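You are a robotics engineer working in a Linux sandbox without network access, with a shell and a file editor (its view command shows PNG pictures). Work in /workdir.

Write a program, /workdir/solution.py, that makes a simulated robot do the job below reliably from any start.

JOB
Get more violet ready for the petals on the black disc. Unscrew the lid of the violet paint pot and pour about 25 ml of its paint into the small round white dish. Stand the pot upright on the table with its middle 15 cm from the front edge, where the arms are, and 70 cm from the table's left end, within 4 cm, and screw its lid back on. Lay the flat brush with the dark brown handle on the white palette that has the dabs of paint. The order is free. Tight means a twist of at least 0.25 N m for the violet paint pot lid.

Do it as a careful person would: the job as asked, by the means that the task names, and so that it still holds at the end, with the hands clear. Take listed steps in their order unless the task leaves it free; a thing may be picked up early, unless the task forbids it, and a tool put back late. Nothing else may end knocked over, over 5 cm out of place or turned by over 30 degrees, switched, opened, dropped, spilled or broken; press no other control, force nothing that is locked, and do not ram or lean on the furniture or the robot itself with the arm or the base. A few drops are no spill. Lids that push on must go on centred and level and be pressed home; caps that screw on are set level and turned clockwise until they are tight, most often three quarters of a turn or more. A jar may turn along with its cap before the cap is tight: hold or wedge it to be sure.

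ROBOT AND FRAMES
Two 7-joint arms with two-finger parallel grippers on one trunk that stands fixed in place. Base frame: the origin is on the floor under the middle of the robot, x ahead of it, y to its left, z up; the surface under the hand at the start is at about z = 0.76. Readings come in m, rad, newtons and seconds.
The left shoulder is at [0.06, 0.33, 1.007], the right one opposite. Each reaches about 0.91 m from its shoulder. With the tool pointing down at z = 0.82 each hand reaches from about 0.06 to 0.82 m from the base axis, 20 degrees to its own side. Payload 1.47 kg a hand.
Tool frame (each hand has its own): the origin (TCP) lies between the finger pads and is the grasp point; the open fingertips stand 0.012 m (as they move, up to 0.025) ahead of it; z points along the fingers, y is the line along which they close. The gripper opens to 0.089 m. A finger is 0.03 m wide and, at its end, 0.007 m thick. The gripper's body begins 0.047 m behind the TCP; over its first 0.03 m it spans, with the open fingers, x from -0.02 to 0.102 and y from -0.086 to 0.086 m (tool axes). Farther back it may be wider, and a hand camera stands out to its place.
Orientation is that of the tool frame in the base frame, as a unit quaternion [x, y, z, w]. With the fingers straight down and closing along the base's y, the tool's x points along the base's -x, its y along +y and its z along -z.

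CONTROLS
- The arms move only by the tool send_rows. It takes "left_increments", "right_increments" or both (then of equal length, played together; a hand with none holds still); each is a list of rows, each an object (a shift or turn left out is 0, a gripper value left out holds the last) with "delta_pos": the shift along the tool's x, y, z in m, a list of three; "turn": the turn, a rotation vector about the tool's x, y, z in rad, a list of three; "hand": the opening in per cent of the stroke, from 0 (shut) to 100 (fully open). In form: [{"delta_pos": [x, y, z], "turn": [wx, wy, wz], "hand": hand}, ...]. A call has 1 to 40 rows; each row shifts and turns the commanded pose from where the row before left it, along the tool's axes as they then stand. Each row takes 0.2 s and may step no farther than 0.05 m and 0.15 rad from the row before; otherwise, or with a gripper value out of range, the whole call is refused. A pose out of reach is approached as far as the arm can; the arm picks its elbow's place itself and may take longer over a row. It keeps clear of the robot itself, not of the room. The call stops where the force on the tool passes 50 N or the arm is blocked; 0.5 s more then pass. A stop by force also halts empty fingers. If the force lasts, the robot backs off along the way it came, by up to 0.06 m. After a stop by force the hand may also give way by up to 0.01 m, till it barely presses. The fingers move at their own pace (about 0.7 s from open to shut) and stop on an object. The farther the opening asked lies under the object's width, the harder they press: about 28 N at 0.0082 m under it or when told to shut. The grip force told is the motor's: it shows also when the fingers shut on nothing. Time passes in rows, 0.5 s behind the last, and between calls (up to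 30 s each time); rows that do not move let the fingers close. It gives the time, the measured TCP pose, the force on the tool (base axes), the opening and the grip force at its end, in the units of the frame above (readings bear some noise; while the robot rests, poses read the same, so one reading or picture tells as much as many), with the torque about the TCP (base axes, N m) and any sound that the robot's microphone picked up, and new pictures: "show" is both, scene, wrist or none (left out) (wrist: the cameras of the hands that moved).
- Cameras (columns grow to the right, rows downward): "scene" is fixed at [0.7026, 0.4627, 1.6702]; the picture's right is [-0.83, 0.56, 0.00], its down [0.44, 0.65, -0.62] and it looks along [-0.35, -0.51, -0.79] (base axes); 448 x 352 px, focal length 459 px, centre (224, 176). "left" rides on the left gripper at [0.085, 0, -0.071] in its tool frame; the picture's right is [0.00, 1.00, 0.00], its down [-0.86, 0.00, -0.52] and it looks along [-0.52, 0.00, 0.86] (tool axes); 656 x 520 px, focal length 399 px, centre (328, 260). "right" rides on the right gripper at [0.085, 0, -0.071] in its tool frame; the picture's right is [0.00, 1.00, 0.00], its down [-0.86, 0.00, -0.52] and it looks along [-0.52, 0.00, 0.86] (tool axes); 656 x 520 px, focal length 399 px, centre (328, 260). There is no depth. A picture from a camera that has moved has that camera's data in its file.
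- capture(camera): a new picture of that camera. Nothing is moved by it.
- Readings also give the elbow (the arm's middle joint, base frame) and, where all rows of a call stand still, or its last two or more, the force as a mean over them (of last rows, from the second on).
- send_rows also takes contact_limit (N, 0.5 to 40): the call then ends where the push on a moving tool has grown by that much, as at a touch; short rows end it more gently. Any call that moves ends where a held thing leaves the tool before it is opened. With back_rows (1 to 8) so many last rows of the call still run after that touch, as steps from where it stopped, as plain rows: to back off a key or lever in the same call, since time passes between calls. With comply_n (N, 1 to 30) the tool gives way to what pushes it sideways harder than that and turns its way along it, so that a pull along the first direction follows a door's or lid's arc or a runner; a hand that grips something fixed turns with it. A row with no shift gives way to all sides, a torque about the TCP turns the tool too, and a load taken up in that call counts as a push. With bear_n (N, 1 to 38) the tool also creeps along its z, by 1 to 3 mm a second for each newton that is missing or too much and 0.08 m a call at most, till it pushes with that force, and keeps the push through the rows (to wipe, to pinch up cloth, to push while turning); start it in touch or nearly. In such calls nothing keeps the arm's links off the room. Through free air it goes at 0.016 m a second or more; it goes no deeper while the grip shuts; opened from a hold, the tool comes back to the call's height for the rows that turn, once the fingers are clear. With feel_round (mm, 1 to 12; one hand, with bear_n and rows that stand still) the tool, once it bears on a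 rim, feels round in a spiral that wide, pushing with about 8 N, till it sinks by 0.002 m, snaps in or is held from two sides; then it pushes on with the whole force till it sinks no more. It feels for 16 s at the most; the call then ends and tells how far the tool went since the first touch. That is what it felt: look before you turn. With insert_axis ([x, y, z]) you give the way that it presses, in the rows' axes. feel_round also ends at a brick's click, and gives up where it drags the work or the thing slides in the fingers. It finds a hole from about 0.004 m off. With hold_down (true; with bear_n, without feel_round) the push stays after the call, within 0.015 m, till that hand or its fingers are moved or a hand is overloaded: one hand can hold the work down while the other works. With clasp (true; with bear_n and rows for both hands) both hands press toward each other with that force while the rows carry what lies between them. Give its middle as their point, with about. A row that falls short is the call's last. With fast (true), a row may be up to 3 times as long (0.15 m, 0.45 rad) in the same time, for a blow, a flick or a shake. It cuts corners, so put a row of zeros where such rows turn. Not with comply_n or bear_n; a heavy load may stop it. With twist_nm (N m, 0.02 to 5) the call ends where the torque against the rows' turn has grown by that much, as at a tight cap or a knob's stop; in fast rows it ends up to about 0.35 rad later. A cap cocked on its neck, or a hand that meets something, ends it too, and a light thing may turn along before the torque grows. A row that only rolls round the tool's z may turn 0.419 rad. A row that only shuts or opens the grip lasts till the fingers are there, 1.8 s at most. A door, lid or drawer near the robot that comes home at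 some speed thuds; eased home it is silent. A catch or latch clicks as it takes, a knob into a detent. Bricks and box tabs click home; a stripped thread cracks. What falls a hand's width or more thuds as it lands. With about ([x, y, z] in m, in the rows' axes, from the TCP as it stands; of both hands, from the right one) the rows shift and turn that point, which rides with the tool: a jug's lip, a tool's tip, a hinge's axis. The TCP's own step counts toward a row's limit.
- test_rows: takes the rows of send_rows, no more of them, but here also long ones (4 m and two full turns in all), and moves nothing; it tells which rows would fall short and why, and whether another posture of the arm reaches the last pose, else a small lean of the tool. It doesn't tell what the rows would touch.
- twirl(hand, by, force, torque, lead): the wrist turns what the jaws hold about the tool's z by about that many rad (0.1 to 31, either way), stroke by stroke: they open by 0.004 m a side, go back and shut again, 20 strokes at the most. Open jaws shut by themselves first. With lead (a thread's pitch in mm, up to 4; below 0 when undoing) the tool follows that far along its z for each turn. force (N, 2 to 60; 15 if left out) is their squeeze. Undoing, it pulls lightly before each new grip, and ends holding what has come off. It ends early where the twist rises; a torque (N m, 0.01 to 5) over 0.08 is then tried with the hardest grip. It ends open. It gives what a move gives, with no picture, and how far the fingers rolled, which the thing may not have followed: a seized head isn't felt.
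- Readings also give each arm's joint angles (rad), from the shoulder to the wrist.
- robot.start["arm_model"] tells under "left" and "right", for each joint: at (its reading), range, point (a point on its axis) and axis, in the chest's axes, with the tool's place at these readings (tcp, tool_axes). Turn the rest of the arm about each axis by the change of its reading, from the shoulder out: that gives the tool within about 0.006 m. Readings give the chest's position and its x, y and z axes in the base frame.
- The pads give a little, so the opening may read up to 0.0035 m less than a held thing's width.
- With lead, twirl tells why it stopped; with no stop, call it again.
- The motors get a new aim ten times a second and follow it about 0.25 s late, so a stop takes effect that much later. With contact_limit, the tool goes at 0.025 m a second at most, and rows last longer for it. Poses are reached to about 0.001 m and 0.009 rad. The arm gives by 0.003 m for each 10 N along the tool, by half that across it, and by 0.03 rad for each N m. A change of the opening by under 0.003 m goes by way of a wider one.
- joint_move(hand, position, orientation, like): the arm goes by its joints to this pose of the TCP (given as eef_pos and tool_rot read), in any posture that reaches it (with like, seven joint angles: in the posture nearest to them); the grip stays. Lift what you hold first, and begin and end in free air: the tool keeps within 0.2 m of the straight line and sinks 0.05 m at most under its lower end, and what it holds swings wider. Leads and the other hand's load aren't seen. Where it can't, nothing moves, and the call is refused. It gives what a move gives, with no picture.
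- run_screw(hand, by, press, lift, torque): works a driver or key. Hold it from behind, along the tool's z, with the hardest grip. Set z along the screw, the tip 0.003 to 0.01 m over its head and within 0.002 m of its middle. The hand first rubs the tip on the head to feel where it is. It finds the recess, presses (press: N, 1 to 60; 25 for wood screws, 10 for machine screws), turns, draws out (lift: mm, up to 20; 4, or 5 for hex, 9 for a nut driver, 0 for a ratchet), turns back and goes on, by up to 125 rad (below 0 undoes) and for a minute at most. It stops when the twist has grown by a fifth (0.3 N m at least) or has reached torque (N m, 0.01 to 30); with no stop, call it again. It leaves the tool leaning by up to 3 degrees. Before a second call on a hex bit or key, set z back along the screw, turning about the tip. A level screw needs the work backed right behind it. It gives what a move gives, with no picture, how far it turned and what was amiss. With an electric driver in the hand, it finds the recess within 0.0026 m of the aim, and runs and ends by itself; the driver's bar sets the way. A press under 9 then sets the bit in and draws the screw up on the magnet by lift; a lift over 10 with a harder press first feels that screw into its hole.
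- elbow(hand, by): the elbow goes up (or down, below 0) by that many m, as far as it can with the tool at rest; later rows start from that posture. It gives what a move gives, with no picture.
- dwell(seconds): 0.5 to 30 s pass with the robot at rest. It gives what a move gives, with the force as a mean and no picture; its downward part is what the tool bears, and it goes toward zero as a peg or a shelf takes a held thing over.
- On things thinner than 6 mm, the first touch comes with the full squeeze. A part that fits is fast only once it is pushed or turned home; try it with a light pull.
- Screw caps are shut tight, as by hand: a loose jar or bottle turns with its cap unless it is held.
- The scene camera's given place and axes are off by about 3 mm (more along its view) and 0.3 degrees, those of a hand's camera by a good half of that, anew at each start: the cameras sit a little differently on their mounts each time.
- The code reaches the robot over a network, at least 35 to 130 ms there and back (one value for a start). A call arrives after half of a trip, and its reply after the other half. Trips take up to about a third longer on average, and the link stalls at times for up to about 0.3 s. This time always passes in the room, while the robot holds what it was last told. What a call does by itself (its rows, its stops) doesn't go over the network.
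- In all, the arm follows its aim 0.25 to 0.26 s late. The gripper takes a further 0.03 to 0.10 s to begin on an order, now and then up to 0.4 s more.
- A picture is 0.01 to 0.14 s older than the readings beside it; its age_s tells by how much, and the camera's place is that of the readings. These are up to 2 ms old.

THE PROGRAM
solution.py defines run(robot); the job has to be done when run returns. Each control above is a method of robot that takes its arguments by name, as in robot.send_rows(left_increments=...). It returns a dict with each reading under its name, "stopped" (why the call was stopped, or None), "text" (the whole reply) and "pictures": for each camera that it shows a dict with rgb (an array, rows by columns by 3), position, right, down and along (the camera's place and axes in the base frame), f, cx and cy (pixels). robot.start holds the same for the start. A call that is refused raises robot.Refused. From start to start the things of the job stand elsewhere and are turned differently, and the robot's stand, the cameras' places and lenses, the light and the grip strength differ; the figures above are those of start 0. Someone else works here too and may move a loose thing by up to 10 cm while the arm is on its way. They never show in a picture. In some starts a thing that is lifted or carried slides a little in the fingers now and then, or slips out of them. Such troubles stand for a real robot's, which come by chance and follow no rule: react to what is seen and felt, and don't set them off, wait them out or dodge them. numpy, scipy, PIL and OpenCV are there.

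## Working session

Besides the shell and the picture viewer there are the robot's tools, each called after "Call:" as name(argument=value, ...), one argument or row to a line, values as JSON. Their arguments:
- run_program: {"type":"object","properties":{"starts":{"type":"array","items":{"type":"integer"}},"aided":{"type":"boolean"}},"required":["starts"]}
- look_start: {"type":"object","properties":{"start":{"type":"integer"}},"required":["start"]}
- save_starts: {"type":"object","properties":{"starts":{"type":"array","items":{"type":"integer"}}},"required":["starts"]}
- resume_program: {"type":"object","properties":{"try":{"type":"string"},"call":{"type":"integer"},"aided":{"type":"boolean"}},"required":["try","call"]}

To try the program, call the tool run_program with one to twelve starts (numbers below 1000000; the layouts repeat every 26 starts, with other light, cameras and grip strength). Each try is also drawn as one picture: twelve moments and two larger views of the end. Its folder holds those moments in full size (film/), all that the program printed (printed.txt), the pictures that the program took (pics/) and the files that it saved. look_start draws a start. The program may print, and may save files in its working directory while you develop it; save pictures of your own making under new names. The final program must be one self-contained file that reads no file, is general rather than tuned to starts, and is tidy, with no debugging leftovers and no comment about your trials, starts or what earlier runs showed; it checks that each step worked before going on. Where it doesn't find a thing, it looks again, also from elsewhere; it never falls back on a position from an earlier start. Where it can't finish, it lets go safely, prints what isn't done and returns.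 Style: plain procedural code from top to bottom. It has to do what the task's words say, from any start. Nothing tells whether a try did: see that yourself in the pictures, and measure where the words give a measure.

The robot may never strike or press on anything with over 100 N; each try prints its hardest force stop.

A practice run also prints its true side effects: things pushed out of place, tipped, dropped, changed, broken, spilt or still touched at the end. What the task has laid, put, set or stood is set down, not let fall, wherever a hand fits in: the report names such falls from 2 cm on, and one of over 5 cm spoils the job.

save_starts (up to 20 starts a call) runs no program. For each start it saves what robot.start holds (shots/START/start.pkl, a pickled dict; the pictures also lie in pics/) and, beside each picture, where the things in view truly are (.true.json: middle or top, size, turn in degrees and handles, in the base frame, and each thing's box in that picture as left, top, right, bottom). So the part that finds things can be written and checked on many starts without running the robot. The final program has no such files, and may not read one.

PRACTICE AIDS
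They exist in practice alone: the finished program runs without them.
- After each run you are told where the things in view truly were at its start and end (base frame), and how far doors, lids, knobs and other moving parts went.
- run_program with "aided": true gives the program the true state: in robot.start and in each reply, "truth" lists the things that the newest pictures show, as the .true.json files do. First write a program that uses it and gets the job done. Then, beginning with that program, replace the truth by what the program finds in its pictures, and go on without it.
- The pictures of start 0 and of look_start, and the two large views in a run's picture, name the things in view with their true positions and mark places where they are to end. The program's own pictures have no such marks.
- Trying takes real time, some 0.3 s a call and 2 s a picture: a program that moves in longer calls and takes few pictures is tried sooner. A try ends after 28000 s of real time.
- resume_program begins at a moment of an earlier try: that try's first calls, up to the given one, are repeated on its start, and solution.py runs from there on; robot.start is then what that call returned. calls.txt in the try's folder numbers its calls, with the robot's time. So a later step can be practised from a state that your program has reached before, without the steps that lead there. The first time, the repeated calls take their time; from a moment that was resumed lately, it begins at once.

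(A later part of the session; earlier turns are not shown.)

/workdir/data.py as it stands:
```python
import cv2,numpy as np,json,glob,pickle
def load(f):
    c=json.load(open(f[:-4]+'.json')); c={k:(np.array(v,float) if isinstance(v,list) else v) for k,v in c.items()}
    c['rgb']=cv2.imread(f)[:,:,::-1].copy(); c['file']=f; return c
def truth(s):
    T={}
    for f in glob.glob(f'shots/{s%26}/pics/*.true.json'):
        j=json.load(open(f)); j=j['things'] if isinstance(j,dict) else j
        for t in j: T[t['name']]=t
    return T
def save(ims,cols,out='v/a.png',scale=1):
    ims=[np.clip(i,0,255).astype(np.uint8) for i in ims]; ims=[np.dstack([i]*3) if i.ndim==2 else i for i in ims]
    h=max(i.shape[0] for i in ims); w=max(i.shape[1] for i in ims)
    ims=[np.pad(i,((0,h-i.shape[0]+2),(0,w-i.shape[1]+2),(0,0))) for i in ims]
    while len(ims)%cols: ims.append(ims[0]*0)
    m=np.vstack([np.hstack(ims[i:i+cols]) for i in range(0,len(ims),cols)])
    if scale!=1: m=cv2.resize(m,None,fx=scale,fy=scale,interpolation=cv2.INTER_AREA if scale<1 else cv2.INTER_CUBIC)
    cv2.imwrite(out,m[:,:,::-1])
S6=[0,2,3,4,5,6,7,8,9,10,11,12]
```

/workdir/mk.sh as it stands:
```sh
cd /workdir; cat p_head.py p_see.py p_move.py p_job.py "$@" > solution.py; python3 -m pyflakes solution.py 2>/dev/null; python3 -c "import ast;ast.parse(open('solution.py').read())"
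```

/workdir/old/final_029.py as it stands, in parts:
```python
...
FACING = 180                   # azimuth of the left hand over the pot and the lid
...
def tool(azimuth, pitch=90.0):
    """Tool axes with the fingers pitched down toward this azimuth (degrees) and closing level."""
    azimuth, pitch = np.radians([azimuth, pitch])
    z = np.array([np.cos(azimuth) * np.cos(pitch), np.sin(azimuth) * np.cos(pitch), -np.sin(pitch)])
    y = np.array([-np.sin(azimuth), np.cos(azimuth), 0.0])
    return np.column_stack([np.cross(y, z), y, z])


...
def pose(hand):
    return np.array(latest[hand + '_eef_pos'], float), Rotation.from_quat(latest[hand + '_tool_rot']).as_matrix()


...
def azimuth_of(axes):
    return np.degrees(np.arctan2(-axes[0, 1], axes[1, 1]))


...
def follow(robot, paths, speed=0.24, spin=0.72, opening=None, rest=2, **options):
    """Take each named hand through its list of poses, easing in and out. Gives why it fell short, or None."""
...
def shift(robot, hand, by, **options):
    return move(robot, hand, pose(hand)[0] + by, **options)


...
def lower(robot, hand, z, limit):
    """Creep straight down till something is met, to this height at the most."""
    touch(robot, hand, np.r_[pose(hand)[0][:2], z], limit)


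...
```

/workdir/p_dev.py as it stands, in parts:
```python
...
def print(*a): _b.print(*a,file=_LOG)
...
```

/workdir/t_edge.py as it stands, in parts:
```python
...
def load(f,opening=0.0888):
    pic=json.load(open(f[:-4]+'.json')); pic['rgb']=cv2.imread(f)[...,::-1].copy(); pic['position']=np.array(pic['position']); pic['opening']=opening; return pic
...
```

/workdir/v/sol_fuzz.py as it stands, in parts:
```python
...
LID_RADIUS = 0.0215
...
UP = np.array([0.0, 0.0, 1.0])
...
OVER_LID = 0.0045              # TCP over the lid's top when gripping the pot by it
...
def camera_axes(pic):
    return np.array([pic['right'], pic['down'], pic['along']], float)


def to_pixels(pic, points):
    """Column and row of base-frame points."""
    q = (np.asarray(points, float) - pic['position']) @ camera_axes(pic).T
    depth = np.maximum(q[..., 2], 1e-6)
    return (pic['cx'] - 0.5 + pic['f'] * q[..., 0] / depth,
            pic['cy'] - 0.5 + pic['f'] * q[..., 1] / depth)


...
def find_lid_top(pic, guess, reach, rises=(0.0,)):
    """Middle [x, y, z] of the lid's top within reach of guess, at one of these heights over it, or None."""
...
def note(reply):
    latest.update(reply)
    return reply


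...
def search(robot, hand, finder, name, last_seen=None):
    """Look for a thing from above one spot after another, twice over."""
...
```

```bash
cd /workdir; cat > p_exp.py <<'EOF'


def show(r, tag):
    print(tag, r['left_eef_pos'], np.round(Rotation.from_quat(r['left_tool_rot']).as_matrix()[:, 2], 3), r['left_gripper_width'], r['left_wrist_force'], r['right_eef_pos'], r['stopped'])
    for line in r['text'].split('\n'):
        if 'first touch' in line or 'heard' in line: print('   ', line)
    for t in r.get('truth') or []:
        if 'violet' in str(t.get('name', t)): print('   ', t)


def run(robot):
    note(robot.start)
    show(robot.start, 'start')
    r = robot.send_rows(left_increments=[{}], right_increments=[{}], show='both')
    show(r, 'still')
EOF
sh mk.sh p_exp.py
```

```text
(no output)
```

Call:
resume_program(
  try="029_start105",
  call=94,
  aided=true,
)

```text
start 105: the program ran to its end; ended at 265 s after 1 calls; force stops 0; side effects: violet pot is still touched; violet pot/cap is still touched; picture: runs/032_start105/film.png
truly, at the start (base frame, m): violet paint pot middle [0.42, 0.2, 0.795], turned -90.0 degrees; mixing dish middle [0.366, -0.1, 0.774], turned -100.0 degrees; craft table top [0.588, 0.0, 0.76], turned -90.0 degrees; brown flat brush middle [0.69, -0.042, 0.765], turned 121.0 degrees; paint palette middle [0.594, -0.197, 0.765], turned -89.0 degrees; violet paint pot lid middle [0.42, 0.2, 0.827], turned -90.0 degrees; turntable plate middle [0.6, 0.33, 0.801], turned to -0.0 degrees (shut 0.0, open 360.0); painting turntable middle [0.6, 0.33, 0.776], turned -90.0 degrees; yellow wide brush middle [0.56, 0.459, 0.765], turned 3.0 degrees; brown flat brush bristles middle [0.645, 0.032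, 0.766], turned to 0.2 degrees (shut 0.0, open 65.0); bouquet disc middle [0.69, 0.135, 0.761], turned -90.0 degrees; half-painted disc middle [0.646, -0.019, 0.761], turned 12.0 degrees
truly, at the end (base frame, m): violet paint pot middle [0.421, 0.199, 0.919], turned -99.0 degrees; mixing dish middle [0.366, -0.1, 0.774], turned -100.0 degrees; craft table top [0.588, 0.0, 0.76], turned -90.0 degrees; brown flat brush middle [0.595, -0.21, 0.766], turned 0.0 degrees; paint palette middle [0.594, -0.197, 0.765], turned -89.0 degrees; violet paint pot lid middle [0.423, 0.203, 0.96], turned -124.0 degrees; turntable plate middle [0.6, 0.33, 0.801], turned to -0.0 degrees (shut 0.0, open 360.0); painting turntable middle [0.6, 0.33, 0.776], turned -90.0 degrees; bouquet disc middle [0.69, 0.135, 0.761], turned -90.0 degrees; yellow wide brush middle [0.56, 0.459, 0.765], turned 3.0 degrees; half-painted disc middle [0.648, -0.018, 0.761], turned 12.0 degrees; stirring stick middle [0.77, 0.335, 0.761], turned -82.0 degrees; old silver disc middle [0.54, 0.58, 0.761], turned -78.0 degrees; red liner brush middle [0.8, 0.068, 0.763], turned 86.0 degrees
truly, parts that move: turntable plate turns from 0 (shut) to 360 (open) degrees: -0 at the start, -0 to -0 on the way, -0 at the end; brown flat brush bristles turns from 0 (shut) to 65 (open) degrees: 0.2 at the start, 0.2 to 0.2 on the way, 0.2 at the end
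start [0.4233, 0.203, 0.9781] [ 0.004 -0.006 -1.   ] 0.043 [-2.3, -3.1, 7.3] [0.421, 0.1998, 0.9138] None
    the left tool went since the first touch: [-0.003, 0.0042, 0.0008]
    {'name': 'violet paint pot', 'centre': [0.421, 0.2, 0.919], 'size': [0.05, 0.05, 0.07], 'yaw': -99.0, 'tilt': 1, 'foot_top_z': [0.884, 0.954]}
    {'name': 'violet paint pot lid', 'centre': [0.423, 0.203, 0.96], 'size': [0.044, 0.044, 0.013], 'yaw': -124.0, 'tilt': 0, 'foot_top_z': [0.954, 0.967]}
still [0.4233, 0.2032, 0.9781] [ 0.004 -0.006 -1.   ] 0.043 [-2.6, -2.7, 7.5] [0.421, 0.1997, 0.9137] None
    {'name': 'violet paint pot', 'centre': [0.421, 0.199, 0.919], 'size': [0.05, 0.05, 0.07], 'yaw': -99.0, 'tilt': 1, 'foot_top_z': [0.884, 0.954]}
    {'name': 'violet paint pot lid', 'centre': [0.423, 0.203, 0.96], 'size': [0.044, 0.044, 0.013], 'yaw': -124.0, 'tilt': 0, 'foot_top_z': [0.954, 0.967]}
```

```bash
cd /workdir; cat t_edge.py | head -30; cat cp.py; for r in runs/021_start89 runs/021_start103; do grep -n -B9 -A6 "seat_lid<shut_pot" $r/log.txt | cut -c1-200 | head -24; grep -n -A8 "grip<hand_over" $r/log.txt | cut -c1-200 | tail -9; done
```

```text
import re,glob,json,sys,os
exec(open('p_head.py').read()+open('p_see.py').read()+open('p_move.py').read()+open('p_job.py').read())
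import data
def load(f,opening=0.0888):
    pic=json.load(open(f[:-4]+'.json')); pic['rgb']=cv2.imread(f)[...,::-1].copy(); pic['position']=np.array(pic['position']); pic['opening']=opening; return pic
N=int(os.environ.get('N',4))
def one(d):
    s=int(d.split('start')[1]); T=data.truth(s)['craft table']; c=T.get('top') or T.get('middle')
    fs=[f for f in sorted(glob.glob(d+'/pics/*.png')) if '/000_' not in f and 'scene' not in f][:N]
    out=[]
    for fn,tr in ((front_edge,c[0]-0.4),(left_end,c[1]+0.8)):
        r=[fn(load(f)) for f in fs]
        out.append(' '.join('-' if v is None else '%.0f/%.0f'%((v[0]-tr)*1e3,v[1]*1e3) for v in r))
    return d.split('/')[-1].replace('start','')+' F '+out[0]+' | E '+out[1]
if __name__=='__main__':
    from multiprocessing import Pool
    ds=sorted(d for r in sys.argv[1:] for d in glob.glob(f'/workdir/runs/{r}_start*'))
    print('\n'.join(Pool(4).map(one,ds)))
# pictures by call number: python3 cp.py run_start n1 n2 ... -> file names
import sys,glob,re
def pics(d):
    ns=[int(m.group(1)) for l in open(f'/workdir/runs/{d}/log.txt') if (m:=re.match(r'#(\d+) pic',l))]
    fs=[f for f in sorted(glob.glob(f'/workdir/runs/{d}/pics/*.png')) if '/000_' not in f]
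    return dict(zip(ns,fs))
if __name__=='__main__':
    p=pics(sys.argv[1]); print(' '.join(p[int(n)] for n in sys.argv[2:]))
133-#88 [232|882] touch<take L[0.4203, 0.2016, 0.7811] az180 q4 2.57 q7 0.46 w0.0588 F3 !! stopped in row 11 (left hand): the force on the tool changed by as much as was asked; the commanded pose now 
134-#89 [232|883] shift<take L[0.4203, 0.202, 0.7838] az180 q4 2.57 q7 0.45 w0.0588 F1
135-#90 [234|887] grip<take L[0.4206, 0.2018, 0.7842] az180 q4 2.56 q7 0.46 w0.0431 F2
136-#91 [237|895] travel<present L[0.4202, 0.2006, 1.0409] az180 q4 2.15 q7 0.13 w0.0431 F1
137-#92 [242|906] present<shut_pot R[0.4214, 0.2006, 0.9139] az90 q4 1.98 q7 0.03 w0.0497 F1
138-#93 pic left
139-  find_collar -> [0.4241 0.202  0.9491]
140-  find_lid_top -> [0.4181 0.2006 1.0292]
141-  held_lid -> [-0.0021 -0.0001  0.0117]
142:#94 [246|919] seat_lid<shut_pot L[0.4234, 0.2022, 0.9896] az-180 q4 2.27 q7 0.15 w0.0431 F1
143:#95 [264|967] seat_lid<shut_pot L[0.4156, 0.2035, 0.9744] az179 q4 2.34 q7 0.13 w0.0431 F11 !! the left tool went since the first touch: [-0.0089, 0.002, 0.0015]
144-#96 [291|1009] twirl<tighten L[0.418, 0.2017, 0.9739] az142 q4 2.32 q7 -0.41 w0.0638 F1 !! stopped: the twist at the wrist rose to the torque asked for
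145-  twirl -> (4.3460 the twist at the wrist rose to the torque asked for)
146-#97 [292|1011] grip<hand_back L[0.418, 0.2018, 0.9739] az142 q4 2.32 q7 -0.41 w0.0638 F1
147-#98 [295|1015] travel<hand_back L[0.4198, 0.2016, 0.9672] az180 q4 2.34 q7 0.22 w0.0638 F1
148-#99 pic left
149-  find_lid_top -> [0.4228 0.1992 0.963 ]
74:#43 [99|167] grip<hand_over L[0.4214, 0.2005, 0.9662] az-180 q4 2.34 q7 0.30 w0.0624 F1
75-#44 [101|168] hand_over<attempt L[0.4199, 0.2006, 0.9661] az-180 q4 2.34 q7 0.30 w0.0624 F1
76-#45 pic left
77-  find_lid_top -> [0.4215 0.2012 0.9626]
78-  held_lid -> [ 0.0016 -0.0006  0.0035]
79-#46 [132|213] twirl<unscrew L[0.4208, 0.2011, 0.975] az10 q4 2.26 q7 3.01 w0.043 F0 !! stopped: it has come off its thread and is still held
80-  twirl -> (6.4750 it has come off its thread and is still held)
81-#47 [134|216] clear_neck<lay_lid_aside L[0.4204, 0.2006, 1.026] az10 q4 2.13 q7 2.96 w0.043 F1
82-#48 [137|221] lay_lid_aside<open_pot R[0.4601, -0.1399, 0.9302] az90 q4 2.38 q7 0.64 w0.0497 F1
133-#88 [233|828] touch<take L[0.4189, 0.2485, 0.7814] az180 q4 2.62 q7 0.29 w0.0587 F2 !! stopped in row 11 (left hand): the force on the tool changed by as much as was asked; the commanded pose now 
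134-#89 [234|830] shift<take L[0.4196, 0.2483, 0.7839] az180 q4 2.62 q7 0.28 w0.0587 F1
135-#90 [235|832] grip<take L[0.4193, 0.2483, 0.784] az180 q4 2.62 q7 0.28 w0.0436 F1
136-#91 [239|837] travel<present L[0.4205, 0.2493, 1.0416] az-180 q4 2.19 q7 -0.02 w0.0436 F1
137-#92 [244|844] present<shut_pot R[0.4221, 0.2487, 0.9141] az90 q4 1.93 q7 0.42 w0.0493 F1
138-#93 pic left
139-  find_collar -> [0.4191 0.2486 0.9394]
140-  find_lid_top -> [0.4137 0.2481 1.0241]
141-  held_lid -> [-0.0067  0.0011  0.0175]
142:#94 [248|852] seat_lid<shut_pot L[0.4257, 0.2487, 0.9884] az-180 q4 2.31 q7 0.00 w0.0436 F1
143:#95 [255|865] seat_lid<shut_pot L[0.425, 0.2497, 0.9717] az180 q4 2.35 q7 -0.01 w0.0436 F3 !! the left tool went since the first touch: [-0.0011, 0.0012, -0.0045] stopped in row 3 (left hand): it 
144-#96 [282|905] twirl<tighten L[0.4225, 0.2496, 0.9681] az141 q4 2.37 q7 -0.59 w0.0652 F1 !! stopped: the twist at the wrist rose to the torque asked for
145-  twirl -> (4.3630 the twist at the wrist rose to the torque asked for)
146-#97 [283|907] grip<hand_back L[0.4225, 0.2496, 0.9681] az141 q4 2.37 q7 -0.59 w0.0641 F1
147-#98 [286|912] travel<hand_back L[0.4211, 0.2509, 0.9661] az-180 q4 2.38 q7 0.08 w0.0641 F1
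148-#99 pic left
149-  find_lid_top -> [0.4191 0.2481 0.9518]
74:#43 [99|175] grip<hand_over L[0.421, 0.2492, 0.9653] az-180 q4 2.36 q7 -0.18 w0.0624 F1
75-#44 [100|177] hand_over<attempt L[0.4213, 0.2501, 0.9663] az180 q4 2.36 q7 -0.19 w0.0624 F1
76-#45 pic left
77-  find_lid_top -> [0.4186 0.2484 0.9549]
78-  held_lid -> [-0.0027  0.0018  0.0114]
79-#46 [132|220] twirl<unscrew L[0.4223, 0.249, 0.9758] az20 q4 2.27 q7 2.97 w0.0434 F1 !! stopped: it has come off its thread and is still held
80-  twirl -> (6.6500 it has come off its thread and is still held)
81-#47 [133|222] clear_neck<lay_lid_aside L[0.4208, 0.2495, 1.0263] az20 q4 2.15 q7 2.96 w0.0434 F0
82-#48 [137|228] lay_lid_aside<open_pot R[0.4611, -0.1395, 0.9287] az90 q4 2.33 q7 0.46 w0.0494 F2
```

```bash
cd /workdir; cat > t_seat.py <<'EOF'
import re,glob,numpy as np
V=lambda s: np.array([float(x) for x in re.findall(r'-?\d+\.?\d*(?:e-?\d+)?',s)])
print('run | seat(mm) | held(mm) | aim-LP | collar-exp | feel end-LP | since | tight end-LP | w')
for f in sorted(glob.glob('runs/01[48]*/log.txt')+glob.glob('runs/02[18]*/log.txt')):
    L=open(f).read().split('\n')
    try:
        i=[k for k,l in enumerate(L) if 'twirl<unscrew' in l][0]
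        seat=V(L[i-1].split('->')[1]); LP=V(re.search(r'L\[(.*?)\]',[l for l in L[:i] if 'hand_over<attempt L' in l][-1]).group(1))
        j=[k for k,l in enumerate(L) if 'seat_lid<' in l and 'first touch' in l][0]
        held=V(L[j-2].split('->')[1]); col=[l for l in L[j-6:j] if 'find_collar' in l][0].split('->')[1]
        col=V(col) if 'None' not in col else np.full(3,np.nan)
        P=lambda l: V(re.search(r'L\[(.*?)\]',l).group(1))
        since=V(re.search(r'first touch: \[(.*?)\]',L[j]).group(1))
        exp=LP+np.array([seat[0],-seat[1],-seat[2]])-[0,0,0.0135]
        m=lambda v:' '.join('%5.1f'%(x*1e3) for x in v)
        print(f.split('/')[1].replace('start','').ljust(8),m(seat),'|',m(held),'|',m(P(L[j-1])-LP),'|',m(col-exp),'|',m(P(L[j])-LP),'|',m(since),'|',m(P(L[j+1])-LP),'sank' if 'sank' in L[j] else '')
    except Exception as e: print(f,'-',repr(e)[:40])
EOF
python3 t_seat.py
```

```text
run | seat(mm) | held(mm) | aim-LP | collar-exp | feel end-LP | since | tight end-LP | w
014_46    -0.1  -1.8   3.2 |  -1.1  -1.2  10.6 |   0.5  -2.1  23.4 |   1.0  -2.5  -2.0 |   0.0  -2.3   5.9 |  -1.4  -0.1  -5.0 |  -0.7  -3.5   1.5 sank
014_50     1.5  -1.5   1.9 |   1.8  -1.9   8.0 |   0.5  -1.3  22.9 |  -0.3  -1.8  -2.0 |  -2.6  -2.8   6.1 |  -3.5  -1.0  -4.4 |  -1.9  -3.0   2.9 sank
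014_68    -0.4  -0.8   6.9 |  -3.6  -1.6  14.3 |   3.3  -2.1  24.6 |   1.9  -0.1   0.0 |   2.4  -0.7   7.6 |  -1.9   2.1  -4.9 |   2.3  -1.1   3.8 sank
014_69     0.8  -0.3   4.6 |  -0.1  -1.1  11.4 |   0.3  -0.2  22.8 |   0.9   0.5   0.0 |   0.4  -2.1   7.2 |  -0.5  -1.5   0.2 |   0.5  -1.6   7.1 
014_70    -1.3   0.8   8.5 |  -3.1   0.6  13.6 |   2.2   0.3  21.0 |   2.1  -0.3  -0.0 |   2.4  -0.9   6.5 |  -0.6  -0.5  -4.4 |   1.4  -0.9   3.0 sank
014_71     5.9   1.4   4.3 |   0.6   1.1   9.3 |   3.9  -2.5  20.1 |   1.1  -1.7  -0.0 |   8.2  -4.8   2.5 |   3.5  -2.1   1.1 |   5.8  -3.7   2.1 
014_72     3.8   0.8  -0.4 |   1.4   0.7   6.7 |   1.7   0.1  22.9 |   0.2  -0.4   0.0 |   0.8  -1.4   7.9 |  -1.5  -1.1  -4.8 |   0.1  -1.8   4.5 sank
014_73     1.0  -0.4   1.3 |   0.1  -0.6  10.6 |   1.7  -0.9  25.8 |   1.0  -0.5   0.0 |  -0.4   0.0   9.3 |  -3.3   0.9  -5.5 |   0.1  -1.0   7.4 sank
018_74    -1.2  -1.3   4.6 |  -3.0  -0.9  11.7 |   1.1   1.1  23.4 |  -0.1   1.1   0.0 |   1.0   4.8   8.4 |  -0.5   4.3  -4.4 |  -0.5   2.9   9.4 
018_75     2.9   0.7   3.5 |  -0.5   0.5  10.2 |   2.6  -0.6  22.8 |   1.6  -0.5  -0.0 |   1.0  -2.1   7.4 |  -2.6  -1.0   1.2 |   0.4  -0.9   4.8 
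018_76     2.7  -0.2   3.7 |   0.0  -0.2  10.2 |   3.4  -0.2  22.0 |  -0.7  -0.5   0.0 |   1.2   0.8   6.6 |  -2.7   1.5  -5.0 |   0.4  -0.3   2.9 sank
018_77    -0.7   0.5   2.6 |   0.3  -0.2  10.2 |  -1.1  -1.2  24.2 |  -0.1  -0.2   0.0 |  -3.3  -0.9   8.0 |  -2.8   1.2  -5.1 |  -0.7  -1.4   4.5 sank
018_78     0.2  -0.8   3.2 |  -0.3  -0.9  10.7 |   1.3   0.3  23.6 |  -1.5  -0.2  -2.0 |  -2.7   1.1   7.4 |  -4.3   1.2  -4.6 |  -0.6   0.9   3.5 sank
018_79    -1.6  -1.3   9.1 |  -4.0  -0.9  11.1 |   2.6   1.9  17.7 |   2.9   1.1   2.0 |   3.1   4.7  -4.1 |   0.1   2.7  -6.3 |   1.9   4.9  -7.4 sank
runs/018_start80/log.txt - IndexError('list index out of range')
018_81    -1.0   0.3   8.4 |  -2.6  -0.2  12.1 |   1.8   0.3  20.2 |   1.2   0.0   0.0 |   1.0  -0.9   5.9 |  -1.7  -0.2  -5.0 |   2.1  -1.7   2.1 sank
018_82     1.1  -2.7   8.0 |  -4.6  -1.8  13.6 |   5.4  -1.0  21.7 |   2.6  -2.7  -0.0 |  10.5  -3.2   8.9 |   4.7  -1.7  -3.2 |   5.8  -1.2   8.1 
018_83     7.1  -3.4   2.2 |  -0.1  -1.3  10.5 |   7.5  -1.0  24.3 |   1.4  -1.2  -0.0 |   5.4   1.9   7.7 |  -2.2   3.2  -5.1 |   4.1   1.4   4.1 sank
018_84     1.1  -0.9   2.1 |   0.5  -0.7   4.8 |   0.8  -2.0  18.1 |   0.8  -2.0  -2.0 |  -1.8  -0.6   0.8 |  -2.9   1.8  -4.9 |  -0.9  -1.8  -3.8 sank
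018_96     5.6   1.4   5.8 |  -2.8   1.2  10.4 |   8.2  -0.7  20.3 |   2.3  -0.8   0.0 |   6.8  -1.8   5.0 |  -1.9  -0.4   1.3 |   3.5  -2.3   3.5 
021_101    1.6  -0.4   6.0 |  -1.6  -0.9  12.4 |   3.2  -3.6  22.4 |   0.6  -2.6   0.0 |   1.2  -2.3   6.2 |  -1.5   2.2  -5.0 |   0.8  -2.8   3.4 sank
021_103   -2.7   1.8  11.4 |  -6.7   1.1  17.5 |   4.4  -1.4  22.1 |   0.5   0.3  -2.0 |   3.7  -0.4   5.4 |  -1.1   1.2  -4.5 |   1.2  -0.5   1.8 sank
021_104    3.6   0.1   3.7 |  -1.5  -0.2  11.2 |   5.1  -0.3  24.1 |   1.0   0.1   0.0 |   3.5   0.2   7.8 |  -1.8   1.2  -4.3 |   1.0  -0.4   3.1 sank
021_106    2.0  -4.0   4.8 |  -2.0  -2.7  11.3 |   3.6   1.3  23.1 |   0.7   0.0   0.0 |   2.4   1.0   7.1 |  -1.5   0.2  -4.6 |  -0.3   1.2   4.0 sank
021_109    2.0  -1.1   2.4 |  -0.7  -1.4  10.1 |   3.0  -0.2  23.3 |  -1.3  -0.9  -2.0 |  -0.5   0.4   7.2 |  -4.4   1.3  -4.8 |  -0.8  -0.1   3.8 sank
021_122   -0.8   2.2   6.9 |  -2.0   2.5  13.7 |   1.2   0.8  22.1 |   0.7  -0.3  -2.0 |  -0.1  -1.5   6.9 |  -1.6  -1.5   1.0 |   1.5  -2.0   5.5 
021_85    -0.5  -0.7   9.6 |  -5.3  -0.4  15.3 |   3.6  -0.8  22.0 |   0.7  -1.1  -2.0 |   2.7  -1.4   3.3 |  -1.5  -0.6  -4.1 |   0.8  -1.0  -1.1 sank
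021_86    -0.4  -2.3   5.0 |  -1.5  -1.3  11.8 |   0.0   1.7  22.5 |  -0.2   0.5   0.0 |  -0.8   0.4   8.3 |  -0.8  -1.0  -5.0 |  -0.8  -0.3   4.7 sank
021_87     0.2   0.3   5.8 |  -1.4   1.0  10.7 |   1.1   0.5  20.0 |   1.8  -0.2   0.0 |   1.0   0.7   4.3 |  -0.8   0.8  -5.0 |   1.1  -0.2   1.5 sank
021_88    -0.7   3.0  10.4 |  -3.1   2.9  14.9 |   2.0   0.0  20.2 |   1.4   0.3  -0.0 |   4.4  -3.0   7.2 |   1.3  -1.7   2.0 |   2.1  -1.3   5.5 
021_89     1.6  -0.6   3.5 |  -2.1  -0.1  11.7 |   3.5   1.6  23.5 |   2.6   0.8   0.0 |  -4.3   2.9   8.3 |  -8.9   2.0   1.5 |  -1.9   1.1   7.8 
021_92     0.4  -0.1   4.3 |   0.8  -0.5  11.9 |  -1.5   0.3  24.0 |   0.2   0.6  -2.0 |  -1.4  -1.2   6.8 |  -0.4  -0.7   0.7 |   0.8  -0.1   5.0 
028_90     2.1   1.5   4.8 |  -1.7   1.0  11.1 |   4.2  -3.4  21.9 |   1.8  -3.2   0.0 |  -0.3  -2.7   6.6 |  -4.6   1.7   0.7 |   0.3  -4.5   6.2 
028_91    -1.9  -0.3   8.3 |  -3.9  -1.2  16.3 |   2.4  -3.7  23.9 |   0.4  -2.9  -4.0 |   0.4  -2.4   5.4 |  -2.9   1.9  -5.8 |   0.5  -3.2   1.8 sank
028_93    -0.7  -0.9   3.4 |  -0.7  -1.4  10.8 |  -0.6  -3.1  23.0 |   0.4  -1.9  -2.0 |  -2.4  -1.6   4.4 |  -2.4   2.2  -5.9 |  -0.3  -2.2   0.8 sank
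028_94     0.1   1.2   6.0 |  -3.1   1.1  12.9 |   3.6   1.0  22.3 |   1.9   0.6  -0.0 |   3.1  -0.4   7.6 |  -1.3  -0.4  -5.5 |   1.1  -1.0   3.9 sank
028_95     2.5   0.0   4.5 |  -3.3   0.8  12.4 |   5.9   0.2  25.1 |   2.1  -0.1  -0.0 |   5.7   0.1   8.0 |  -0.4   0.7  -4.8 |   3.3   0.7   3.5 sank
028_97     2.4   0.4   8.2 |  -0.7   0.1  11.7 |   3.9   1.1  19.9 |   1.8   1.3  -2.0 |   2.3   0.4   2.5 |  -1.6   0.3   0.7 |   1.5   0.7   0.3 
```

```bash
cd /workdir; cat > t_held.py <<'EOF'
from t_edge import *
def tcp(pic):
    # tool pose from the camera's given pose
    A=camera_axes(pic); ct=np.array([[0,1,0],[-0.8553,0,-0.5181],[-0.5181,0,0.8553]])
    R=A.T@ct
    return pic['position']-R@np.array([0.085,0,-0.071]),R
def held(f):
    pic=load(f); p,R=tcp(pic)
    top=find_lid_top(pic,p-OVER_LID*UP,0.012,np.arange(-0.018,0.007,0.002))
    return pic,p,R,top
if __name__=='__main__':
    ims=[]
    for f in sys.argv[1:]:
        pic,p,R,top=held(f)
        print(f,np.round(p,4),None if top is None else (np.round(top,4),np.round(R.T@(top-p),4)))
        im=pic['rgb'][...,::-1].astype(np.float32); im=(255*(im/255)**0.6).astype(np.uint8)
        S=3; im=cv2.resize(im,None,fx=S,fy=S,interpolation=cv2.INTER_CUBIC)
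        if top is not None:
            a=np.arange(60)*np.pi/30
            c,r=to_pixels(pic,top+LID_RADIUS*np.stack([np.cos(a),np.sin(a),0*a],-1))
            for x,y in zip(c,r): cv2.circle(im,(int((x+.5)*S),int((y+.5)*S)),1,(0,255,0),-1)
        ims.append(im[200*S:450*S,220*S:440*S])
    cv2.imwrite('v/a.png',np.vstack([np.hstack(ims[i:i+2]) for i in range(0,len(ims),2)]))
EOF
d=runs/029_start105/pics; python3 t_held.py $d/057_left.png $d/113_left.png
```

```text
runs/029_start105/pics/057_left.png [0.421  0.1976 0.966 ] (array([0.4215, 0.1958, 0.9627]), array([0.0005, 0.0017, 0.0033]))
runs/029_start105/pics/113_left.png [0.4198 0.1983 1.0388] (array([0.4178, 0.1964, 1.0282]), array([-0.002 ,  0.0019,  0.0106]))
```

View /workdir/v/a.png

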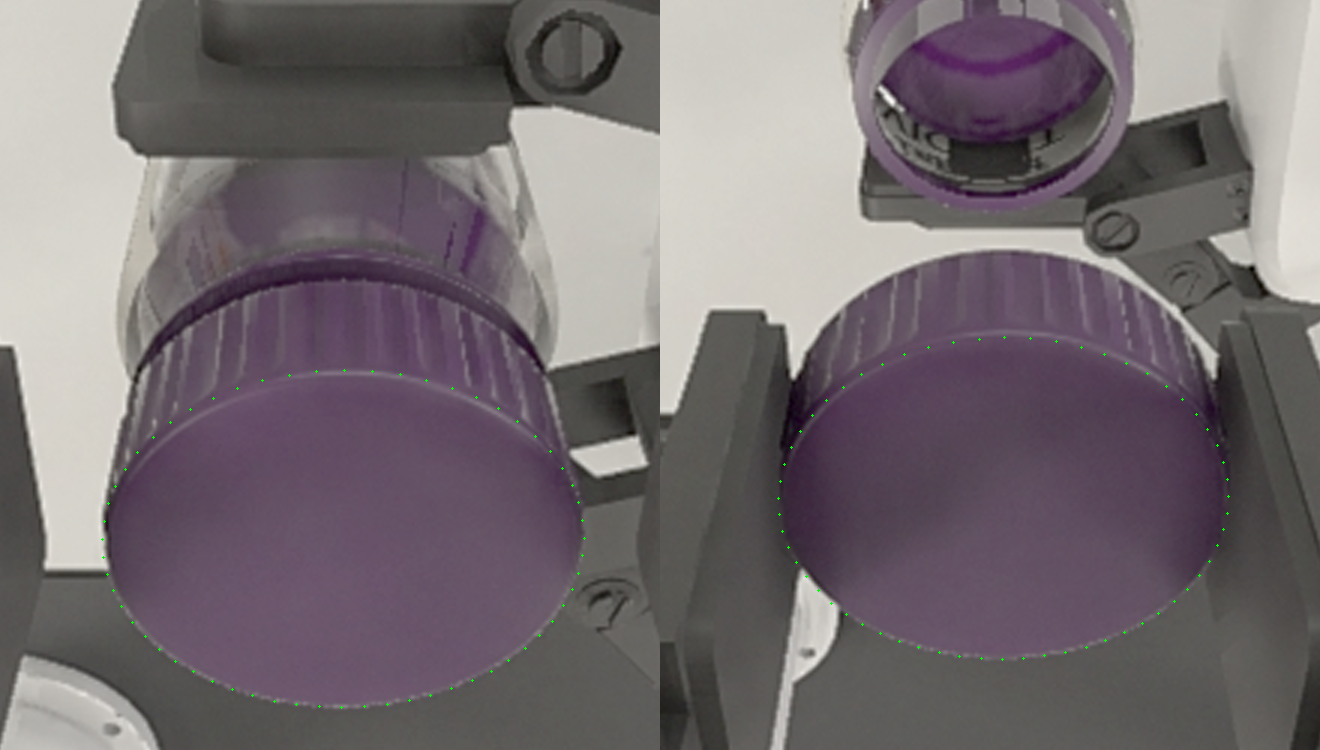

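```bash
cd /workdir
cat > p_exp.py <<'EOF'


def show(robot, tag, truth=True):
    r = latest
    f = r.get('left_mean force', r['left_wrist_force'])
    s = f"{tag:8} t{r['t']:.0f} L{r['left_eef_pos']} az{azimuth_of(pose('left')[1]):.0f} w{r['left_gripper_width']} F{np.round(f,1)} Tz{r['left_torque'][2]} R{r['right_eef_pos']} {(r['stopped'] or '')[:50]}"
    for line in r['text'].split('\n'):
        if 'first touch' in line or 'heard' in line: s += ' | ' + line[-30:]
    if truth:
        T = {t['name']: t for t in robot.capture(camera='left').get('truth') or []}
        p, l = T.get('violet paint pot'), T.get('violet paint pot lid')
        if p and l: s += f" || lid-pot {np.round((np.array(l['centre'])-p['centre'])*1e3)} tilt {l['tilt']}/{p['tilt']} yaw {l['yaw']}/{p['yaw']} lid {l['centre']}"
    print(s)


def run(robot):
    note(robot.start)
    axes = tool(FACING)
    for dx, dy in ((0, 0), (1.5, 0), (3, 0), (0, -3), (5, 0)):
        print('--- offset', dx, dy)
        place = np.array([0.4203 + dx / 1e3, 0.1992 + dy / 1e3, 0.9749])
        follow(robot, {'left': [(place + height * UP, axes) for height in (0.03, 0.014)]}, speed=0.08, rest=3)
        show(robot, 'above', False)
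        lower(robot, 'left', place[2] - 0.012, 3)
        show(robot, 'touch')
        note(robot.send_rows(left_increments=[{'turn': [0, 0, 0.25]}] * 10 + [{}] * 2, bear_n=5))
        show(robot, 'turned')
        note(robot.send_rows(left_increments=[{'delta_pos': [0, 0, -0.002]}] * 3 + [{}] * 4))
        show(robot, 'pulled')
        note(robot.send_rows(left_increments=[{'delta_pos': [0, 0, 0.002]}] * 2 + [{'turn': [0, 0, -0.25], 'delta_pos': [0, 0, -0.0001]}] * 14 + [{}] * 2))
        show(robot, 'back', False)
        note(robot.send_rows(left_increments=[{'delta_pos': [0, 0, -0.002]}] * 3 + [{}] * 4))
        show(robot, 'pulled', False)
        if shift(robot, 'left', 0.02 * UP, speed=0.05, contact_limit=8): print('stuck'); return
EOF
sh mk.sh p_exp.py
```

```text
(no output)
```

Call:
resume_program(
  try="029_start105",
  call=93,
  aided=true,
)

```text
start 105: the program ran to its end; ended at 340 s after 50 calls; force stops 0; side effects: violet pot is still touched; violet pot/cap is still touched; picture: runs/033_start105/film.png
truly, at the start (base frame, m): violet paint pot middle [0.42, 0.2, 0.795], turned -90.0 degrees; mixing dish middle [0.366, -0.1, 0.774], turned -100.0 degrees; craft table top [0.588, 0.0, 0.76], turned -90.0 degrees; brown flat brush middle [0.69, -0.042, 0.765], turned 121.0 degrees; paint palette middle [0.594, -0.197, 0.765], turned -89.0 degrees; violet paint pot lid middle [0.42, 0.2, 0.827], turned -90.0 degrees; turntable plate middle [0.6, 0.33, 0.801], turned to -0.0 degrees (shut 0.0, open 360.0); painting turntable middle [0.6, 0.33, 0.776], turned -90.0 degrees; yellow wide brush middle [0.56, 0.459, 0.765], turned 3.0 degrees; brown flat brush bristles middle [0.645, 0.032, 0.766], turned to 0.2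 degrees (shut 0.0, open 65.0); bouquet disc middle [0.69, 0.135, 0.761], turned -90.0 degrees; half-painted disc middle [0.646, -0.019, 0.761], turned 12.0 degrees
truly, at the end (base frame, m): violet paint pot middle [0.421, 0.2, 0.914], turned -104.0 degrees; mixing dish middle [0.366, -0.1, 0.774], turned -100.0 degrees; craft table top [0.588, 0.0, 0.76], turned -90.0 degrees; brown flat brush middle [0.595, -0.21, 0.766], turned 0.0 degrees; paint palette middle [0.594, -0.197, 0.765], turned -89.0 degrees; violet paint pot lid middle [0.428, 0.199, 0.981], turned -72.0 degrees; turntable plate middle [0.6, 0.33, 0.801], turned to -0.0 degrees (shut 0.0, open 360.0); painting turntable middle [0.6, 0.33, 0.776], turned -90.0 degrees; bouquet disc middle [0.69, 0.135, 0.761], turned -90.0 degrees; yellow wide brush middle [0.56, 0.459, 0.765], turned 3.0 degrees; half-painted disc middle [0.648, -0.018, 0.761], turned 12.0 degrees; yellow wide brush bristles middle [0.653, 0.464, 0.766], turned to 0.3 degrees (shut 0.0, open 65.0); stirring stick middle [0.77, 0.335, 0.761], turned -82.0 degrees; old silver disc middle [0.54, 0.58, 0.761], turned -78.0 degrees; red liner brush middle [0.8, 0.068, 0.763], turned 86.0 degrees
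truly, parts that move: turntable plate turns from 0 (shut) to 360 (open) degrees: -0 at the start, -0 to -0 on the way, -0 at the end; brown flat brush bristles turns from 0 (shut) to 65 (open) degrees: 0.2 at the start, 0.2 to 0.2 on the way, 0.2 at the end; yellow wide brush bristles turns from 0 (shut) to 65 (open) degrees: 0.3 at the start, 0.3 to 0.3 on the way, 0.3 at the end; red liner brush bristles turns from 0 (shut) to 65 (open) degrees: 0.8 at the start, 0.8 to 0.8 on the way, 0.8 at the end
 row 8 (left hand): the force on the too || lid-pot [ 1.  0. 42.] tilt 1/0 yaw -129.0/-99.0 lid [0.422, 0.199, 0.958]
turned   t291 L[0.4221, 0.1987, 0.9578] az37 w0.043 F[-3.   0.4  4.1] Tz0.05 R[0.422, 0.1986, 0.9083]  || lid-pot [ 0.  1. 34.] tilt 1/1 yaw 88.0/-100.0 lid [0.422, 0.199, 0.948]
pulled   t293 L[0.4221, 0.1987, 0.961] az36 w0.043 F[-3.3  0.2 -0.4] Tz0.02 R[0.4222, 0.1987, 0.9114]  || lid-pot [ 0.  0. 34.] tilt 1/1 yaw 88.0/-100.0 lid [0.422, 0.199, 0.951]
back     t298 L[0.4214, 0.2003, 0.959] az-123 w0.0428 F[ 0.9  2.6 -0.2] Tz0.03 R[0.4202, 0.1983, 0.9104] 
pulled   t300 L[0.4219, 0.1982, 0.9645] az-123 w0.0428 F[-0.1  0.  -0.1] Tz0.0 R[0.4204, 0.1992, 0.9103] 
--- offset 0 -3
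above    t305 L[0.4208, 0.1955, 0.9901] az-180 w0.0428 F[ 0.1 -0.2  0.1] Tz0.02 R[0.4204, 0.1992, 0.9103] 
touch    t308 L[0.4202, 0.1957, 0.9718] az-180 w0.0428 F[ 0.1 -0.2  0.1] Tz0.01 R[0.4212, 0.1984, 0.9094] stopped in row 8 (left hand): the force on the too || lid-pot [-4. -2. 51.] tilt 1/0 yaw -129.0/-100.0 lid [0.417, 0.196, 0.966]
turned   t311 L[0.4197, 0.1957, 0.9533] az36 w0.0428 F[-2.1 -0.3  3.4] Tz0.05 R[0.4223, 0.1981, 0.9068]  || lid-pot [ 0.  0. 35.] tilt 0/0 yaw 87.0/-100.0 lid [0.422, 0.198, 0.947]
pulled   t313 L[0.4189, 0.1962, 0.957] az36 w0.0428 F[-2.6 -0.2 -1.4] Tz0.02 R[0.4218, 0.1988, 0.9103]  || lid-pot [ 0.  0. 35.] tilt 0/0 yaw 87.0/-100.0 lid [0.422, 0.198, 0.951]
back     t317 L[0.4202, 0.1971, 0.954] az-123 w0.0428 F[ 0.2  0.1 -0.1] Tz0.01 R[0.4214, 0.1986, 0.9086] 
pulled   t319 L[0.4201, 0.1968, 0.9592] az-123 w0.0428 F[-0.  -0.   0.2] Tz0.02 R[0.4212, 0.1986, 0.9085] 
--- offset 5 0
above    t325 L[0.4265, 0.1987, 0.9892] az-180 w0.0428 F[-0.3  0.2 -0.1] Tz0.0 R[0.4213, 0.1986, 0.9085] 
touch    t327 L[0.4263, 0.1984, 0.962] az-180 w0.0428 F[-0.3  0.2 -0.1] Tz-0.01 R[0.4212, 0.1986, 0.9085]  || lid-pot [ 7.  0. 45.] tilt 1/0 yaw -129.0/-100.0 lid [0.428, 0.198, 0.959]
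turned   t330 L[0.4259, 0.1994, 0.9555] az37 w0.0428 F[-3.1  1.8  4.6] Tz0.01 R[0.4243, 0.1968, 0.9066]  || lid-pot [ 1.  1. 40.] tilt 0/6 yaw 87.0/-105.0 lid [0.425, 0.199, 0.952]
pulled   t332 L[0.4257, 0.1997, 0.9594] az36 w0.0428 F[-2.8  1.8 -0.3] Tz0.04 R[0.4239, 0.1971, 0.9105]  || lid-pot [ 1.  1. 40.] tilt 1/6 yaw 87.0/-105.0 lid [0.425, 0.199, 0.956]
back     t336 L[0.4252, 0.1991, 0.9569] az-123 w0.0428 F[-3.6  2.  -0.3] Tz0.01 R[0.4244, 0.197, 0.9105] 
pulled   t338 L[0.4252, 0.1988, 0.9622] az-123 w0.0428 F[-2.8  1.4 -1.3] Tz0.01 R[0.4235, 0.1976, 0.911]
```

```bash
cd /workdir; cat runs/033_start105/printed.txt | head -20 | cut -c1-260
```

```text
--- offset 0 0
above    t248 L[0.4197, 0.1995, 0.9881] az-180 w0.043 F[-0.2 -0.1 -0.2] Tz-0.03 R[0.4199, 0.1996, 0.9156] 
touch    t250 L[0.4191, 0.2002, 0.9781] az-180 w0.043 F[-0.2 -0.1 -0.2] Tz0.02 R[0.4199, 0.1995, 0.9138] stopped in row 6 (left hand): the force on the too || lid-pot [-1.  1. 41.] tilt 1/1 yaw -128.0/-99.0 lid [0.419, 0.2, 0.96]
turned   t253 L[0.4193, 0.2002, 0.9726] az37 w0.043 F[ 0.2 -3.5  1.2] Tz0.07 R[0.4199, 0.2004, 0.915]  || lid-pot [ 0.  0. 35.] tilt 0/0 yaw 89.0/-99.0 lid [0.42, 0.2, 0.955]
pulled   t255 L[0.419, 0.1999, 0.9758] az37 w0.043 F[ 0.6 -3.2 -3.3] Tz-0.01 R[0.4195, 0.2006, 0.9177]  || lid-pot [ 0.  1. 35.] tilt 0/0 yaw 89.0/-99.0 lid [0.42, 0.201, 0.958]
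back     t259 L[0.4195, 0.2011, 0.9748] az-122 w0.043 F[0.8 0.  0.5] Tz-0.01 R[0.4198, 0.1992, 0.9139] 
pulled   t261 L[0.4193, 0.2012, 0.9799] az-122 w0.043 F[ 0.   0.3 -0.1] Tz-0.03 R[0.4198, 0.1992, 0.9139] 
--- offset 1.5 0
above    t267 L[0.4213, 0.1982, 0.9896] az-180 w0.043 F[ 0.2 -0.2 -0.2] Tz0.0 R[0.4198, 0.1992, 0.9139] 
touch    t268 L[0.4214, 0.1977, 0.9776] az180 w0.043 F[ 0.2 -0.2 -0.2] Tz-0.03 R[0.4198, 0.1993, 0.9126] stopped in row 6 (left hand): the force on the too || lid-pot [ 1. -1. 41.] tilt 0/1 yaw -128.0/-99.0 lid [0.421, 0.198, 0.959]
turned   t272 L[0.421, 0.1985, 0.9679] az36 w0.043 F[-3.1  0.7  4.5] Tz0.05 R[0.4218, 0.1988, 0.9107]  || lid-pot [ 0.  0. 34.] tilt 0/0 yaw 88.0/-100.0 lid [0.422, 0.199, 0.95]
pulled   t274 L[0.4201, 0.1982, 0.9705] az37 w0.043 F[-2.4  0.9 -0.7] Tz-0.03 R[0.4208, 0.1989, 0.913]  || lid-pot [ 0.  0. 34.] tilt 0/0 yaw 89.0/-99.0 lid [0.421, 0.199, 0.953]
back     t278 L[0.4204, 0.1991, 0.9677] az-123 w0.043 F[-0.4  0.4  0. ] Tz-0.01 R[0.4202, 0.1993, 0.9122] 
pulled   t280 L[0.4216, 0.1995, 0.9742] az-123 w0.043 F[-0. -0.  0.] Tz0.02 R[0.4203, 0.1994, 0.9121] 
--- offset 3 0
above    t286 L[0.4231, 0.2005, 0.9887] az-180 w0.043 F[ 0.  -0.1 -0.2] Tz0.0 R[0.4203, 0.1994, 0.9121] 
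touch    t288 L[0.4222, 0.1989, 0.9677] az-180 w0.043 F[ 0.  -0.1 -0.2] Tz0.01 R[0.4206, 0.1993, 0.9108] stopped in row 8 (left hand): the force on the too || lid-pot [ 1.  0. 42.] tilt 1/0 yaw -129.0/-99.0 lid [0.422, 0.199, 0.958]
turned   t291 L[0.4221, 0.1987, 0.9578] az37 w0.043 F[-3.   0.4  4.1] Tz0.05 R[0.422, 0.1986, 0.9083]  || lid-pot [ 0.  1. 34.] tilt 1/1 yaw 88.0/-100.0 lid [0.422, 0.199, 0.948]
pulled   t293 L[0.4221, 0.1987, 0.961] az36 w0.043 F[-3.3  0.2 -0.4] Tz0.02 R[0.4222, 0.1987, 0.9114]  || lid-pot [ 0.  0. 34.] tilt 1/1 yaw 88.0/-100.0 lid [0.422, 0.199, 0.951]
back     t298 L[0.4214, 0.2003, 0.959] az-123 w0.0428 F[ 0.9  2.6 -0.2] Tz0.03 R[0.4202, 0.1983, 0.9104] 
```

```bash
cd /workdir; python3 t_seat.py > v/seat.txt; python3 - <<'EOF'
import numpy as np,re
R=[];S=[]
for l in open('/workdir/v/seat.txt').read().split('\n')[1:]:
    if '|' not in l: continue
    v=[float(x) for x in re.findall(r'-?\d+\.\d',l[8:])]
    R.append(v); S.append('sank' in l)
R=np.array(R);S=np.array(S)
seat,held,aim,col,feel,since,tight=[R[:,3*i:3*i+3] for i in range(7)]
for name,y,m in (('feel',feel[:,0],S),('tight',tight[:,0],S)):
    for xs in (['aim[:,0]'],['seat[:,0]','held[:,0]'],['seat[:,0]','held[:,0]','col[:,0]'],['seat[:,0]','held[:,0]','seat[:,2]','held[:,2]'],['seat[:,0]+col[:,0]-held[:,0]']):
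        X=np.c_[np.ones(m.sum()),np.array([eval(x) for x in xs]).T[m]]
        c=np.linalg.lstsq(X,y[m],rcond=None)[0]
        print(name,xs,np.round(c,2),'res',np.round(np.std(y[m]-X@c),2))
print(np.mean((feel-aim)[S],0),np.std((feel-aim)[S],0))
EOF
cat > p_exp.py <<'EOF'


def show(robot, tag, truth=True):
    r = latest
    f = r.get('left_mean force', r['left_wrist_force']) if tag in ('pulled',) else r['left_wrist_force']
    s = f"{tag:6} t{r['t']:.0f} L{r['left_eef_pos']} az{azimuth_of(pose('left')[1]):.0f} lean{np.degrees(np.arccos(-pose('left')[1][2,2])):.1f} q7 {r['left_joint angles'][6]:.1f} F{np.round(f,1)} Rz{r['right_eef_pos'][2]} {(r['stopped'] or '')[:60]}"
    for line in r['text'].split('\n'):
        if 'first touch' in line or 'heard' in line: s += ' | ' + line[-30:]
    if truth:
        T = {t['name']: t for t in robot.capture(camera='left').get('truth') or []}
        p, l = T.get('violet paint pot'), T.get('violet paint pot lid')
        if p and l: s += f" || lid-pot {np.round((np.array(l['centre'])-p['centre'])*1e3)} tilt {l['tilt']}/{p['tilt']} lid-tcp {np.round((np.array(l['centre'])-r['left_eef_pos'])*1e3)}"
    print(s)


def run(robot):
    note(robot.start)
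    axes = tool(FACING)
    for dx, dy, extra in ((0, 0, {}), (3, 0, {}), (-3, 0, {'comply_n': 3}), (0, 3.5, {}), (0, -3.5, {'comply_n': 3}), (5, 0, {'comply_n': 3}), (-5, 0, {})):
        print('--- offset', dx, dy, extra)
        place = np.array([0.4203 + dx / 1e3, 0.1992 + dy / 1e3, 0.9749])
        follow(robot, {'left': [(place + height * UP, axes) for height in (0.03, 0.014)]}, speed=0.08, rest=3)
        show(robot, 'above')
        try:
            note(robot.send_rows(left_increments=[{}] * 4 + [{'turn': [0, 0, -0.2]}] * 5 + [{}] + [{'turn': [0, 0, 0.2]}] * 12 + [{}] * 2, bear_n=6, **extra))
        except robot.Refused as e:
            print('refused', e); continue
        show(robot, 'turned')
        note(robot.send_rows(left_increments=[{'delta_pos': [0, 0, -0.002]}] * 5 + [{}] * 4))
        show(robot, 'pulled', False)
        note(robot.send_rows(left_increments=[{'delta_pos': [0, 0, 0.002]}] * 3 + [{'turn': [0, 0, -0.25], 'delta_pos': [0, 0, -0.0001]}] * 13 + [{}] * 2))
        if shift(robot, 'left', 0.02 * UP, speed=0.05, contact_limit=8): print('stuck'); return
EOF
sh mk.sh p_exp.py
```

```text
feel ['aim[:,0]'] [-1.65  1.09] res 1.11
feel ['seat[:,0]', 'held[:,0]'] [-1.9   1.01 -1.29] res 0.85
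feel ['seat[:,0]', 'held[:,0]', 'col[:,0]'] [-2.02  0.93 -1.07  0.74] res 0.51
feel ['seat[:,0]', 'held[:,0]', 'seat[:,2]', 'held[:,2]'] [-0.73  1.05 -1.31  0.15 -0.17] res 0.81
feel ['seat[:,0]+col[:,0]-held[:,0]'] [-1.94  0.94] res 0.57
tight ['aim[:,0]'] [-0.67  0.52] res 0.92
tight ['seat[:,0]', 'held[:,0]'] [-0.74  0.46 -0.6 ] res 0.9
tight ['seat[:,0]', 'held[:,0]', 'col[:,0]'] [-0.84  0.4  -0.41  0.62] res 0.7
tight ['seat[:,0]', 'held[:,0]', 'seat[:,2]', 'held[:,2]'] [-1.47  0.53 -0.32  0.24 -0.  ] res 0.87
tight ['seat[:,0]+col[:,0]-held[:,0]'] [-0.87  0.47] res 0.72
[ -1.44    0.344 -16.556] [1.12356575 1.24195974 1.62285674]
```

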